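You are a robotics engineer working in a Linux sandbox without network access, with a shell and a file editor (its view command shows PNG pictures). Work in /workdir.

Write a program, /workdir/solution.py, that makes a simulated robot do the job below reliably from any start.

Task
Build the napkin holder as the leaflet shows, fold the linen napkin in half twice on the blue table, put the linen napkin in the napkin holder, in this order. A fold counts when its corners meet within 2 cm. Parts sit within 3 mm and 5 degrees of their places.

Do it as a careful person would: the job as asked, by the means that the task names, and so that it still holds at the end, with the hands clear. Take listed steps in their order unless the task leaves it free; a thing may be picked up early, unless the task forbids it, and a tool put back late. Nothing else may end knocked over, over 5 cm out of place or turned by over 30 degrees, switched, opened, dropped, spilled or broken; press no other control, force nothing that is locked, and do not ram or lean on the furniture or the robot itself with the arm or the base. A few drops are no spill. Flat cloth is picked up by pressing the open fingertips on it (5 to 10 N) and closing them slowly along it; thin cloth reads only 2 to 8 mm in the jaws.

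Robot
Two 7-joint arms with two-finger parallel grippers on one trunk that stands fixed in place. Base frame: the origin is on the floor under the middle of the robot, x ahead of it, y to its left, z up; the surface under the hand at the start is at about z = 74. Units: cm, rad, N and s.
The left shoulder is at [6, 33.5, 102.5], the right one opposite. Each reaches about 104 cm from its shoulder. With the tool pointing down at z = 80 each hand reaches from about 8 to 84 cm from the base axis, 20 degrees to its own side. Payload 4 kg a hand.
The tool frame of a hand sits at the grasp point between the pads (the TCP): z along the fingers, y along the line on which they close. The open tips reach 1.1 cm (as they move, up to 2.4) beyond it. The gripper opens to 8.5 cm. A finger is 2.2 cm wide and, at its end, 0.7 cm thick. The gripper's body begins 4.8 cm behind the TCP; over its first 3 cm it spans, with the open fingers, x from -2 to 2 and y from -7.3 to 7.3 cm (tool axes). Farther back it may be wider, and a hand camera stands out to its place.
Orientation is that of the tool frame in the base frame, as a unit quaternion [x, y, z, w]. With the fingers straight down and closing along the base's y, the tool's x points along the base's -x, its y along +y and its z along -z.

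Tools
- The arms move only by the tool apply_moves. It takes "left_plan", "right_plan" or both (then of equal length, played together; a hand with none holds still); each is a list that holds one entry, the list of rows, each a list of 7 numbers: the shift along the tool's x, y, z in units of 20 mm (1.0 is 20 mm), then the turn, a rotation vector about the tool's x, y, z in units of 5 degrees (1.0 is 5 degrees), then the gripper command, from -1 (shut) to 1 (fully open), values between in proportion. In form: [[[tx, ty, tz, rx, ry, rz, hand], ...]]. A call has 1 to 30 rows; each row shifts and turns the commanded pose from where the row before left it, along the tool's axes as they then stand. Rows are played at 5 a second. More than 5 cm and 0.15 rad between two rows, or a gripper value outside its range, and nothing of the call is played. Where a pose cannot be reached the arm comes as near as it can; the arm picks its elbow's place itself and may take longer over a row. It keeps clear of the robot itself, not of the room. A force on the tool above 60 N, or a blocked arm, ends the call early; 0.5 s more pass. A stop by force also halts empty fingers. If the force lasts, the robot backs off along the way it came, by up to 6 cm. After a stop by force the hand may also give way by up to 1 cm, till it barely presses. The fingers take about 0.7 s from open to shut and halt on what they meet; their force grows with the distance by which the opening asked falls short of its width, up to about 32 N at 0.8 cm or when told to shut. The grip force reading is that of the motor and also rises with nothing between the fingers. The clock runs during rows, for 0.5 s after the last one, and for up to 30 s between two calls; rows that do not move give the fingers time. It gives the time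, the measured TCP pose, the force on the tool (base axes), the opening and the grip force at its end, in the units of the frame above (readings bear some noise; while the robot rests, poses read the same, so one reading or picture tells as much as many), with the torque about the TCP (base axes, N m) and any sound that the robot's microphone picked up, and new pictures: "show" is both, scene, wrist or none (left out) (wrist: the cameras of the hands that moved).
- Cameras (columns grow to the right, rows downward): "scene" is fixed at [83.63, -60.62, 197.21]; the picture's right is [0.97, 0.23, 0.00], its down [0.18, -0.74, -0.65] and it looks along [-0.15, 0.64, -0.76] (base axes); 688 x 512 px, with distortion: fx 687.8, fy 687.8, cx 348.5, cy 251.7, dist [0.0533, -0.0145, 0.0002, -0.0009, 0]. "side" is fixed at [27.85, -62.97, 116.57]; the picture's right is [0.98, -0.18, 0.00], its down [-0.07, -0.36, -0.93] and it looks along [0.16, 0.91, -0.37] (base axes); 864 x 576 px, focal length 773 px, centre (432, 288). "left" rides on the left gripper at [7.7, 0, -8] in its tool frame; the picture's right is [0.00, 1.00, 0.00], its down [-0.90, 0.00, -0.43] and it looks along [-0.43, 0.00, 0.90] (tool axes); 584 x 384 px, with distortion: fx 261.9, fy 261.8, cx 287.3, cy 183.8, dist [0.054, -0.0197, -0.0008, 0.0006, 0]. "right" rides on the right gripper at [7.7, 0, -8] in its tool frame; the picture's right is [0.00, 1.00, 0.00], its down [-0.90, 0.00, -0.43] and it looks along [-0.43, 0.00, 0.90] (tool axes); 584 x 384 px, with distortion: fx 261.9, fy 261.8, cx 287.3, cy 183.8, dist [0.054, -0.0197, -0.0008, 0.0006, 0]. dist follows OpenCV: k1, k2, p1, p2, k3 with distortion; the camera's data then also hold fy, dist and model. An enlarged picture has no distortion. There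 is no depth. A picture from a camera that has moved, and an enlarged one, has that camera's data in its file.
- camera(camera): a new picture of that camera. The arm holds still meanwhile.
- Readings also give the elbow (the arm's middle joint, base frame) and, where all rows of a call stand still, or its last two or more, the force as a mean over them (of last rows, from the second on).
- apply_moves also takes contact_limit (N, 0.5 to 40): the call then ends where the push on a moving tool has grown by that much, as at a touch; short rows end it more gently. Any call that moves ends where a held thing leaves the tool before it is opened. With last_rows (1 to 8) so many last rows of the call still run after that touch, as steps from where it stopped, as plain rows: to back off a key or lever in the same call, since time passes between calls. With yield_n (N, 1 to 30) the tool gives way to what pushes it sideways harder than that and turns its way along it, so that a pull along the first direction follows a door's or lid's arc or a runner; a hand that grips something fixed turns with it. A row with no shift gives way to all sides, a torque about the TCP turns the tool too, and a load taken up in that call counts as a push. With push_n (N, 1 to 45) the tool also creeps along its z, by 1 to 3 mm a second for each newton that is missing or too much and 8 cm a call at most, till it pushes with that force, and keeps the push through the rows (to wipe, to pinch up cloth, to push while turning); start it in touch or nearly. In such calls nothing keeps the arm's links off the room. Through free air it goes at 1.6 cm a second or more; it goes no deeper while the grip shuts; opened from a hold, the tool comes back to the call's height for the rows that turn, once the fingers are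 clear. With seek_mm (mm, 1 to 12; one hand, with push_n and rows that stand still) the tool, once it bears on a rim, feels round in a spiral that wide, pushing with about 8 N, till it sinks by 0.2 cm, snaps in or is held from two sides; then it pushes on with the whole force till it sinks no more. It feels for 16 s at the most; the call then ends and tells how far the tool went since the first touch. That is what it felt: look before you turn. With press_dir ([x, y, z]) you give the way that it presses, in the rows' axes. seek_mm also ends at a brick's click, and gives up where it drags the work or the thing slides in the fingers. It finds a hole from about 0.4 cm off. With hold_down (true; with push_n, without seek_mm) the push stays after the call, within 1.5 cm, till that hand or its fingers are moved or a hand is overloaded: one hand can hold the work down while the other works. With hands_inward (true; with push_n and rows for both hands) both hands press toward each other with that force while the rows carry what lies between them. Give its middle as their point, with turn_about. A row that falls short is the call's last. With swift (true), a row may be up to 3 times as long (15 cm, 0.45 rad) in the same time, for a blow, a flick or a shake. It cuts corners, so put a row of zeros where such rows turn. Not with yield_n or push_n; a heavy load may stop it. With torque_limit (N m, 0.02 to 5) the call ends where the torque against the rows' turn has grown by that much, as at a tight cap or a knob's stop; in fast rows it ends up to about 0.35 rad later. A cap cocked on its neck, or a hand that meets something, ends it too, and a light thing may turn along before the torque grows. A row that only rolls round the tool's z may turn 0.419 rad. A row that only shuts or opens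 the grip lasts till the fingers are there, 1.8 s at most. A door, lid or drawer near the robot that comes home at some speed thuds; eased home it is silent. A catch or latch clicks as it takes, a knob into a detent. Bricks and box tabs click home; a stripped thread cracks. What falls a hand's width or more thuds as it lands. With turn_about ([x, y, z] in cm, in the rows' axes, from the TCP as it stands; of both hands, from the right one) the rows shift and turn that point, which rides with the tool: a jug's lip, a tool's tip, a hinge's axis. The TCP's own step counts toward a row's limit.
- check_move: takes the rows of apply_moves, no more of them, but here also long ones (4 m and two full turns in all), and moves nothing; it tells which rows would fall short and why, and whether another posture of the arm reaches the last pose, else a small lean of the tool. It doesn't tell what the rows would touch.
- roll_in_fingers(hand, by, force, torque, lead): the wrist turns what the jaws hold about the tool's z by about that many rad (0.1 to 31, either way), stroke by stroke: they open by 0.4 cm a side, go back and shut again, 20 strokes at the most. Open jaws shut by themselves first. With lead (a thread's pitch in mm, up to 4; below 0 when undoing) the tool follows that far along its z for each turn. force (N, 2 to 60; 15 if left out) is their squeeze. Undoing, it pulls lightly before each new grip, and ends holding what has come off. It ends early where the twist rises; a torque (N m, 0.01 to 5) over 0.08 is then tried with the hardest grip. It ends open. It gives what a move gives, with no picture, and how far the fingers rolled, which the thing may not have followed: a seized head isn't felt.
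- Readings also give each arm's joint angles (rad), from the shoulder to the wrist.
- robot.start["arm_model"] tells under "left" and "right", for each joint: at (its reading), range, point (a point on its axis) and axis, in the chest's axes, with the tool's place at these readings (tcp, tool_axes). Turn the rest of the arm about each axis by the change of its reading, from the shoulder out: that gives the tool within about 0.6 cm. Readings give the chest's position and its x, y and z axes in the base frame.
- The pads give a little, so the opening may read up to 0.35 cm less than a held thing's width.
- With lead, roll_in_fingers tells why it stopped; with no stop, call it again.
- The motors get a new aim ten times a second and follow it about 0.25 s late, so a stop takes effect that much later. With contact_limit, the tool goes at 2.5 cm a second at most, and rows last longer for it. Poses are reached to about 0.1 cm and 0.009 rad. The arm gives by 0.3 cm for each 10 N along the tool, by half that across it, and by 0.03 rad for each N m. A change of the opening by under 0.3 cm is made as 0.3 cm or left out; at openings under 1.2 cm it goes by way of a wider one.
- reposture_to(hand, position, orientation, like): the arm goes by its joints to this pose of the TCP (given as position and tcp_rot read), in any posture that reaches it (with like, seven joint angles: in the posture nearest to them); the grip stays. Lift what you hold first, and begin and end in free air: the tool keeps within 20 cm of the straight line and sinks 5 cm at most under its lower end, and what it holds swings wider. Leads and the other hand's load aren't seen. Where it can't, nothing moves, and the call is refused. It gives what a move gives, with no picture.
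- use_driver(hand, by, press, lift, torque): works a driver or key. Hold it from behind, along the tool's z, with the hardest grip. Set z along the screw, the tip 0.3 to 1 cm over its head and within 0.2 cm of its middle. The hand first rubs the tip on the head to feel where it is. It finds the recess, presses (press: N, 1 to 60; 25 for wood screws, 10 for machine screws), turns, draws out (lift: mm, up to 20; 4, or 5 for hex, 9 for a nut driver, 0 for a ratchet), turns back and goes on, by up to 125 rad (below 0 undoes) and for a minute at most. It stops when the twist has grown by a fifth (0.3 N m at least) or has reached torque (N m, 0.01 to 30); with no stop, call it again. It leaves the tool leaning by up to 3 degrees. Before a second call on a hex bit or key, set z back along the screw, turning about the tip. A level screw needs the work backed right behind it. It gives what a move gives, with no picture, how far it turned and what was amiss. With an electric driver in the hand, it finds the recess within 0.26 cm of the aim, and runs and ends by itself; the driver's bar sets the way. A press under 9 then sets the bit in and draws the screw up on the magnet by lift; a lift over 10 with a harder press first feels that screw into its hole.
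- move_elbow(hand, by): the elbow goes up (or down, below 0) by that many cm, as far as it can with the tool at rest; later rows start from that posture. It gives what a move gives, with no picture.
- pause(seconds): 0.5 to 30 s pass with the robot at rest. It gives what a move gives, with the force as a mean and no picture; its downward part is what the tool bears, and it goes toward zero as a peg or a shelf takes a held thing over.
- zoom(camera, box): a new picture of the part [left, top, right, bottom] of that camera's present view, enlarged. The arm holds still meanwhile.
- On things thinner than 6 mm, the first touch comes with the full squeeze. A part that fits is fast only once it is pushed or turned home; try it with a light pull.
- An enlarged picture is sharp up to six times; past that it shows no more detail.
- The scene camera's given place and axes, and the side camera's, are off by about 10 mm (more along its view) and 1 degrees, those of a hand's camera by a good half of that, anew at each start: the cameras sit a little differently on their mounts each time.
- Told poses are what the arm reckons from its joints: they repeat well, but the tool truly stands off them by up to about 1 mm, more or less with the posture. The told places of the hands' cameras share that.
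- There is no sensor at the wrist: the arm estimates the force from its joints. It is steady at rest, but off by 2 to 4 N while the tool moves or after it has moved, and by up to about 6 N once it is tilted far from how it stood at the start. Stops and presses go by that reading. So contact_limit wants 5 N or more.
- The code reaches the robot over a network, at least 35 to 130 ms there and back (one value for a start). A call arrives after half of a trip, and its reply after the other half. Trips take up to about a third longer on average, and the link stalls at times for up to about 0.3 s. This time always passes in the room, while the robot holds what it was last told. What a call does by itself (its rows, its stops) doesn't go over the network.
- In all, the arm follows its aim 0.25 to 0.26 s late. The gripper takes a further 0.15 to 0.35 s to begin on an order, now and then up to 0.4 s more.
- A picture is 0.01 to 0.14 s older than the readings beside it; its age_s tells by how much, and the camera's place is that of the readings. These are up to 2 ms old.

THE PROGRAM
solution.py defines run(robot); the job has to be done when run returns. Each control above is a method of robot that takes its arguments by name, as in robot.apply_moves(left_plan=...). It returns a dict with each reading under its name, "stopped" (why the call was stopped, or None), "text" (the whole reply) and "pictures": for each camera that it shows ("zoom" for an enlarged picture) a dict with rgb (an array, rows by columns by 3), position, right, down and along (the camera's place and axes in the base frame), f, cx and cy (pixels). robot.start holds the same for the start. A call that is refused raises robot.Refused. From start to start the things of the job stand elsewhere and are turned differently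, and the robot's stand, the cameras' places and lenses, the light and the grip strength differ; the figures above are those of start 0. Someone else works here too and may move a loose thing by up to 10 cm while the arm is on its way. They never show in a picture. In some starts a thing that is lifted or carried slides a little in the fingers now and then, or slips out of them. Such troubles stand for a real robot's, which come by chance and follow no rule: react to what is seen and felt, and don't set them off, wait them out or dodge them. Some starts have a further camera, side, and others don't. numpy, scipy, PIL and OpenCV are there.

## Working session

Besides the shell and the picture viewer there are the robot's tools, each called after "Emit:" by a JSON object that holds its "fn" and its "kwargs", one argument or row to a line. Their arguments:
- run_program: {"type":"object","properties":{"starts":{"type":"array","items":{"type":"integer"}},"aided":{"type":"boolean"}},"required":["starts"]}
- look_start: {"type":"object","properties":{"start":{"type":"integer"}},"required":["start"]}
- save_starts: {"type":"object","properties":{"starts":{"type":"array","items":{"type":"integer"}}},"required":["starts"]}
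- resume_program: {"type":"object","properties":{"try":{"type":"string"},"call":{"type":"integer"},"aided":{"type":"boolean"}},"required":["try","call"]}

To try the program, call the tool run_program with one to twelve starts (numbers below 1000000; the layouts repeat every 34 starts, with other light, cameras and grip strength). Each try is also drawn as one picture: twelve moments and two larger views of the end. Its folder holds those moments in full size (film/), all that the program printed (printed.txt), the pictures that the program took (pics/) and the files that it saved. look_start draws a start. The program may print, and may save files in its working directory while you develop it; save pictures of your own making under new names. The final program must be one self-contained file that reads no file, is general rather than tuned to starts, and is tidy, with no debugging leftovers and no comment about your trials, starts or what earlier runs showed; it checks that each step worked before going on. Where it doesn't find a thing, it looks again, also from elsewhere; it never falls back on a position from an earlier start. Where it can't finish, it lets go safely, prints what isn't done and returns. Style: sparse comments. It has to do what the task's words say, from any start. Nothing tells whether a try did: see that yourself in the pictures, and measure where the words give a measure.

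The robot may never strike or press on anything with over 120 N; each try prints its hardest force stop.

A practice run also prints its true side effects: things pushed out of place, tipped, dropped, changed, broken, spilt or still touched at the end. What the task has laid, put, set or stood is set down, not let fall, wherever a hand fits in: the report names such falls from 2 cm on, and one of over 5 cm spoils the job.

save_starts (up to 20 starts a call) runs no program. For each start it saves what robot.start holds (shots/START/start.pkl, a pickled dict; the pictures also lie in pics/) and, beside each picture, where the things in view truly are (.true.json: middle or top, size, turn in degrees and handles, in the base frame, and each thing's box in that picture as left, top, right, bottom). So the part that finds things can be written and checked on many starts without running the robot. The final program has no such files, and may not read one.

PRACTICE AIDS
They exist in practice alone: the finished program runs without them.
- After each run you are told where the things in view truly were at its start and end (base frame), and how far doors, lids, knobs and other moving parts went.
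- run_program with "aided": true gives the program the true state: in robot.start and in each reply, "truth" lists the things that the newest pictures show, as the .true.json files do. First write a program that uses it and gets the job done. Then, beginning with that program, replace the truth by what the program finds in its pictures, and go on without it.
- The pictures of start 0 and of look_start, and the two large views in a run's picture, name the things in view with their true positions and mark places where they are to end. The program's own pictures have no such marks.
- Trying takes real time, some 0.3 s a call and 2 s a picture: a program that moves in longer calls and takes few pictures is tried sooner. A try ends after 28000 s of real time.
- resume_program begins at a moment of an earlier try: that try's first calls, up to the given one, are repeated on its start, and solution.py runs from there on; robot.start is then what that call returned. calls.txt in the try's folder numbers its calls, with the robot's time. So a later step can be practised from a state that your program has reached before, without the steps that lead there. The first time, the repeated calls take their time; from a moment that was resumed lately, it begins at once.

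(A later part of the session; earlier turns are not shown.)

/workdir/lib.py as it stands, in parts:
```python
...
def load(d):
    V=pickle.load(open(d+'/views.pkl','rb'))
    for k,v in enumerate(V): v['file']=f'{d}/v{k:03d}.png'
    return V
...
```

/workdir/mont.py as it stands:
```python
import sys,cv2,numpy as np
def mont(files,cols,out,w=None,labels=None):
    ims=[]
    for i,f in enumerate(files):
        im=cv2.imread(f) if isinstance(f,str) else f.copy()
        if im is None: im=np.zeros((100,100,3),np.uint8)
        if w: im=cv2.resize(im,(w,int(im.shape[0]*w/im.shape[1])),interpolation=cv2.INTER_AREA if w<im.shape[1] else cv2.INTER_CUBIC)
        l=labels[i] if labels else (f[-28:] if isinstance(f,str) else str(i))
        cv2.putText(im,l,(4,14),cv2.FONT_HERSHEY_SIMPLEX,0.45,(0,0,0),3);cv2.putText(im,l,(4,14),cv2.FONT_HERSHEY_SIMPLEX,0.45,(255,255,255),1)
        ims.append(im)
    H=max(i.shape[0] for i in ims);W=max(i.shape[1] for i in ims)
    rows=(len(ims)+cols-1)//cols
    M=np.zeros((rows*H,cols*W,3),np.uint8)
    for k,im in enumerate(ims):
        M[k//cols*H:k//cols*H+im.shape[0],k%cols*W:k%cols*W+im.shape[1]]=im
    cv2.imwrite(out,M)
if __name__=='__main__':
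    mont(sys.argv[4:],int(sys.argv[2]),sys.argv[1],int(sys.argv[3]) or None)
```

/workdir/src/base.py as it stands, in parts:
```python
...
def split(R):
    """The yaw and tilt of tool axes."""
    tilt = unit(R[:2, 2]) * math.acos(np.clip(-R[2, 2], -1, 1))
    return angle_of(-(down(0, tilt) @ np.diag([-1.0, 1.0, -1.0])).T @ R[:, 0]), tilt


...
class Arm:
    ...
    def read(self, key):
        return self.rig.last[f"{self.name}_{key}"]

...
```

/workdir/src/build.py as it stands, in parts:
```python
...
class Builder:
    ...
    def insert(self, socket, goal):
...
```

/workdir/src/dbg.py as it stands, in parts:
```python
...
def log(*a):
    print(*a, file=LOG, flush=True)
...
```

View /workdir/v/a.jpg

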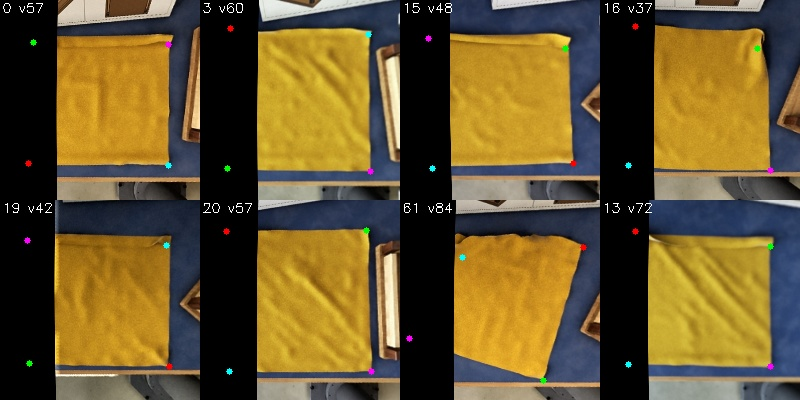

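```bash
cd /workdir; grep -l "left the tool" runs/0*/log.txt | tr '\n' ' '; echo; for d in 015_start31 015_start40 015_start33 039_start9 039_start27 039_start8 040_start7; do echo == $d; grep -B2 -A3 -m1 "left the tool" runs/$d/log.txt | cut -c1-220; done; ls runs | sed 's/_start.*//' | uniq -c | tr '\n' ' '
```

```text
runs/014_start23/log.txt runs/014_start27/log.txt runs/015_start31/log.txt runs/015_start33/log.txt runs/015_start40/log.txt runs/016_start8/log.txt runs/029_start0/log.txt runs/039_start27/log.txt runs/039_start8/log.txt runs/039_start9/log.txt runs/040_start16/log.txt runs/040_start23/log.txt runs/040_start33/log.txt runs/040_start61/log.txt runs/040_start7/log.txt runs/041_start0/log.txt runs/042_start0/log.txt runs/044_start0/log.txt 
== 015_start31
[56s c34 v14] lifted L p=[40.04 69.7  86.  ] F=[ 0.5 -1.4 -1.1] w=1.2 gf=19.9
[60s c36 v15] base 0.97 err [ 0.01 -0.05  0.  ] 0 tilt 0/0.0
   STOP stopped in row 2 (left hand): the held thing left the tool; the commanded pose is now the measured one
[64s c39 v15] hover [0.03 0.   3.15] lean 0.01 L p=[49.97  7.81 82.59] F=[ 1.4 -1.7  0.9] w=0.0 gf=14.3
[64s c39 v15] failed 
[79s c49 v20] parts 21.2[53.26 57.23 75.8 ] 21.2[29.96 51.3  75.8 ] 2.0[43.24 47.89 76.4 ] 2.0[55.31 43.43 76.4 ] 2.0[35.95 55.21 76.4 ] 2.0[34.83 64.04 76.4 ]
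== 015_start40
[41s c28 v13] parts 21.2[54.78 50.28 75.8 ] 21.2[58.97 48.32 75.8 ] 21.2[68.12 51.59 75.8 ] 2.0[42.4 39.5 76.4] 2.0[39.46 52.41 76.4 ] 2.0[50.91 60.34 76.4 ] 2.0[63.39 48.79 76.4 ]
[48s c30 v14] part 0.90 err [ 0.12 -0.    0.  ] -0 tilt 0/0.0
   STOP stopped in row 3 (left hand): the held thing left the tool; the commanded pose is now the measured one
[54s c34 v14] lifted L p=[58.94 50.29 86.09] F=[-1.2  0.2 -1.2] w=0.0 gf=31.7
[54s c34 v14] failed 
[69s c44 v19] parts 21.2[68.12 51.61 75.8 ] 2.0[42.4  39.52 76.4 ] 2.0[39.46 52.42 76.4 ] 2.0[49.6  59.92 76.4 ] 2.0[63.43 48.83 76.4 ]
== 015_start33
[136s c87 v20] part 0.87 err [-0.13 -0.08  0.  ] 0 tilt 0/0.0
[142s c91 v20] lifted L p=[50.19 59.27 87.14] F=[-0.3 -0.2  0.1] w=2.0 gf=24.7
   STOP stopped in row 5 (left hand): the held thing left the tool; the commanded pose is now the measured one
[144s c92 v20] failed 
[164s c103 v25] parts 2.0[51.05 28.19 76.4 ] 2.0[39.79 31.71 76.4 ] 2.0[47.49 38.53 76.4 ] 2.0[49.74 54.46 76.4 ]
[169s c105 v26] part 0.87 err [-0.14 -0.15  0.  ] 1 tilt 0/0.0
== 039_start9
[75s c49 v16] part 1.00 err [-0.11 -0.04  0.  ] 0 tilt 0/0.0
[81s c53 v16] lifted L p=[56.99 53.8  86.09] F=[ 0.9  0.1 -0.8] w=1.2 gf=33.9
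   STOP stopped in row 8 (left hand): the held thing left the tool; the commanded pose is now the measured one
[83s c54 v16] failed 
[97s c64 v21] parts 21.2[58.66 46.17 75.8 ] 2.0[53.31 65.81 76.4 ] 2.0[41.49 55.48 76.4 ] 2.0[60.9  38.77 76.4 ] 2.0[55.68 39.49 76.4 ]
[105s c66 v22] part 1.00 err [-0.1   0.01  0.  ] 0 tilt 0/0.0
== 039_start27
[35s c28 v13] parts 21.2[48.77 56.54 75.8 ] 21.2[57.38 60.36 75.8 ] 21.2[43.07 53.63 75.8 ] 2.0[30.66 56.54 76.4 ] 2.0[30.42 36.49 76.4 ] 2.0[39.05 60.12 76.4 ] 2.0[33.4  64.15 76.4 ]
[46s c31 v14] part 1.00 err [-0.07  0.14  0.  ] 1 tilt 0/0.0
   STOP stopped in row 3 (left hand): the held thing left the tool; the commanded pose is now the measured one
[51s c35 v14] lifted L p=[48.5  54.6  85.94] F=[1.9 0.8 0.8] w=0.0 gf=30.7
[51s c35 v14] failed 
[71s c46 v19] parts 21.2[57.41 60.34 75.8 ] 21.2[43.09 53.65 75.8 ] 21.2[48.84 56.53 75.8 ] 2.0[30.7  56.56 76.4 ] 2.0[30.42 36.5  76.4 ] 2.0[39.03 60.06 76.4 ] 2.0[33.28 64.05 76.4 ]
== 039_start8
[180s c121 v24] part 0.84 err [-0.09 -0.08  0.  ] -1 tilt 0/0.0
[185s c125 v24] lifted L p=[50.1  41.11 87.25] F=[ 1.8  1.8 -0.6] w=1.98 gf=33.5
   STOP stopped in row 5 (left hand): the held thing left the tool; the commanded pose is now the measured one
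[187s c126 v24] failed 
[202s c136 v29] parts 2.0[51.44 34.85 76.4 ]
[207s c138 v30] part 0.84 err [-0.1  -0.01  0.  ] -0 tilt 0/0.0
== 040_start7
[97s c67 v18] part 0.88 err [ 0.01 -0.03  0.  ] -0 tilt 0/0.0
[102s c71 v18] lifted L p=[59.74 54.27 86.03] F=[-0.4 -0.4  0.1] w=1.21 gf=36.1
   STOP stopped in row 13 (left hand): the held thing left the tool; the commanded pose is now the measured one
[106s c72 v18] failed 
[120s c82 v23] parts 2.0[45.18 62.48 76.4 ] 2.0[40.2  40.42 76.4 ] 2.0[43.95 46.84 76.4 ] 2.0[40.06 53.45 76.4 ]
[120s c82 v23] failed 
      1 003       1 004       1 005       1 006       1 007       1 008       1 009       1 010       1 011       1 012       6 013       8 014      10 015       8 016       1 017       1 018       1 019       1 020       1 021       1 022       1 023       1 024       1 025       1 026       1 027       1 028       1 029       1 030       1 031       1 032       1 033       1 034       1 035       1 036       1 037       1 038      12 039      12 040       1 041       1 042       1 043       1 044 
```

```bash
cd /workdir; for d in 014_start23 014_start27 016_start8; do echo == $d; grep -B2 -A2 -m1 "left the tool" runs/$d/log.txt | cut -c1-200; done
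cat > drops.py <<'E'
import pickle,re,sys
for d in sys.argv[1:]:
    L=open(f'runs/{d}/log.txt').read().split('\n'); i=[k for k,l in enumerate(L) if 'left the tool' in l][0]
    v=[int(re.search(r' v(\d+)\]',l)[1]) for l in L[i:] if ' parts ' in l][0]
    V=pickle.load(open(f'runs/{d}/views.pkl','rb')); T={}
    for w in V[v-4:v+1]:
        for t in w['truth'] or []:
            if 'centre' in t and 'size' in t: T[tuple(t['centre'])]=t
    print(d,'v',v)
    for t in T.values():
        if t['name']=='napkin holder' or t['tilt']>1 or t['foot_top_z'][0]>74.1 and abs(t['foot_top_z'][0]-74.9)>0.05 and abs(t['foot_top_z'][0]-74.6)>0.05: print('   ',t['name'],t['centre'],t['yaw'],t['tilt'],t['foot_top_z'])
E
python3 drops.py 014_start23 014_start27 016_start8 015_start31 015_start40 015_start33 039_start9 039_start27 039_start8 040_start7
```

```text
== 014_start23
[107s c66 v17] press -0.04 L p=[43.28 16.79 80.95] F=[-4.4  1.4 19.8] w=0.0 gf=27.2
[111s c69 v18] part 0.87 err [0.07 0.07 0.  ] 0 tilt 0/0.0
   STOP stopped in row 3 (left hand): the held thing left the tool; the commanded pose is now the measured one
[116s c73 v18] lifted L p=[55.   44.75 87.48] F=[ 0.  -0.2 -1. ] w=0.0 gf=26.5
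[116s c73 v18] failed 
== 014_start27
[93s c51 v16] part 1.00 err [-0.08  0.05  0.  ] 0 tilt 0/0.0
[98s c55 v16] lifted L p=[57.75 58.3  87.47] F=[ 2.2 -1.  -1.9] w=1.2 gf=38.8
   STOP stopped in row 8 (left hand): the held thing left the tool; the commanded pose is now the measured one
[100s c56 v16] failed 
[112s c66 v21] parts 21.2[52.45 43.48 75.8 ] 21.2[43.1  53.64 75.8 ] 2.0[30.46 36.5  76.4 ] 2.0[39.05 60.1  76.4 ] 2.0[30.62 56.55 76.4 ] 2.0[33.33 64.19 76.4 ]
== 016_start8
hem -1 4.0
[19s c9 v2] pinch [31.99 19.5 ] lean 0.00 L p=[31.94 19.54 78.16] F=[-1.8  1.   6.7] w=0.0 gf=23.8 nap=[[49.3, 72.6, 74.3], [56.0, 71.7, 74.9], [52.5, 61.8, 74.1], [31.3, 79.6, 74.2]] open=0.31 top=80
   STOP stopped in row 2 (left hand): the held thing left the tool; the commanded pose is now the measured one
[20s c11 v2] hang nap=[[49.3, 72.6, 74.3], [56.0, 71.7, 74.9], [52.5, 61.8, 74.1], [31.3, 79.6, 74.2]] open=0.31 top=80.1
[30s c14 v2] low nap=[[49.3, 72.6, 74.3], [56.0, 71.7, 74.9], [52.5, 61.8, 74.1], [31.3, 79.6, 74.2]] open=0.31 top=80.1
014_start23 v 23
    napkin holder [53.8, 10.8, 74.9] -34.0 0 [74.0, 75.8]
014_start27 v 21
    napkin holder [43.8, 13.2, 74.9] -117.0 0 [74.0, 75.8]Traceback (most recent call last):
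  File "/workdir/drops.py", line 4, in <module>
    v=[int(re.search(r' v(\d+)\]',l)[1]) for l in L[i:] if ' parts ' in l][0]
      ~~~~~~~~~~~~~~~~~~~~~~~~~~~~~~~~~~~~~~~~~~~~~~~~~~~~~~~~~~~~~~~~~~~~^^^
IndexError: list index out of range
```

```bash
cd /workdir; python3 drops.py 015_start31 015_start40 015_start33 039_start9 039_start27 039_start8 040_start7; python3 - <<'E'
import pickle,re
import sys; sys.path.insert(0,'.')
from mont import mont
F=[]
for d in '014_start23 014_start27 015_start31 015_start40 015_start33 039_start9 039_start8 040_start7'.split():
    import glob
    f=sorted(glob.glob(f'runs/{d}/film/*')); print(d,[x.split('/')[-1] for x in f][-3:])
E
```

```text
015_start31 v 20
    napkin holder [47.4, 19.9, 74.9] -88.0 0 [74.0, 75.8]
    side slat [48.0, 4.6, 75.5] 2.0 127 [73.9, 77.1]
015_start40 v 19
    napkin holder [51.8, 17.3, 74.9] -84.0 0 [74.0, 75.8]
    side slat [53.5, 50.3, 74.6] -91.0 90 [74.0, 75.2]
    side slat [57.3, 51.5, 74.6] -92.0 90 [74.0, 75.2]
015_start33 v 25
    napkin holder [53.6, 3.5, 74.9] 15.0 0 [74.0, 75.8]
039_start9 v 21
    napkin holder [51.3, 14.3, 74.9] -86.0 0 [74.0, 75.8]
    side slat [54.1, 33.0, 74.6] 2.0 90 [74.0, 75.2]
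039_start27 v 19
    napkin holder [43.9, 13.1, 74.9] -117.0 0 [74.0, 75.8]
039_start8 v 29
    napkin holder [45.4, 16.2, 74.9] -85.0 0 [74.0, 75.8]
040_start7 v 23
    napkin holder [54.8, 13.5, 74.9] 81.0 0 [74.0, 75.8]
    side slat [56.8, 9.3, 77.6] -15.0 0 [75.8, 79.4]
014_start23 ['09_223s.png', '10_275s.png', '11_336s.png']
014_start27 ['09_232s.png', '10_290s.png', '11_350s.png']
015_start31 ['09_147s.png', '10_176s.png', '11_189s.png']
015_start40 ['09_107s.png', '10_127s.png', '11_142s.png']
015_start33 ['09_200s.png', '10_239s.png', '11_280s.png']
039_start9 ['09_303s.png', '10_359s.png', '11_430s.png']
039_start8 ['09_324s.png', '10_411s.png', '11_494s.png']
040_start7 ['09_129s.png', '10_147s.png', '11_158s.png']
```

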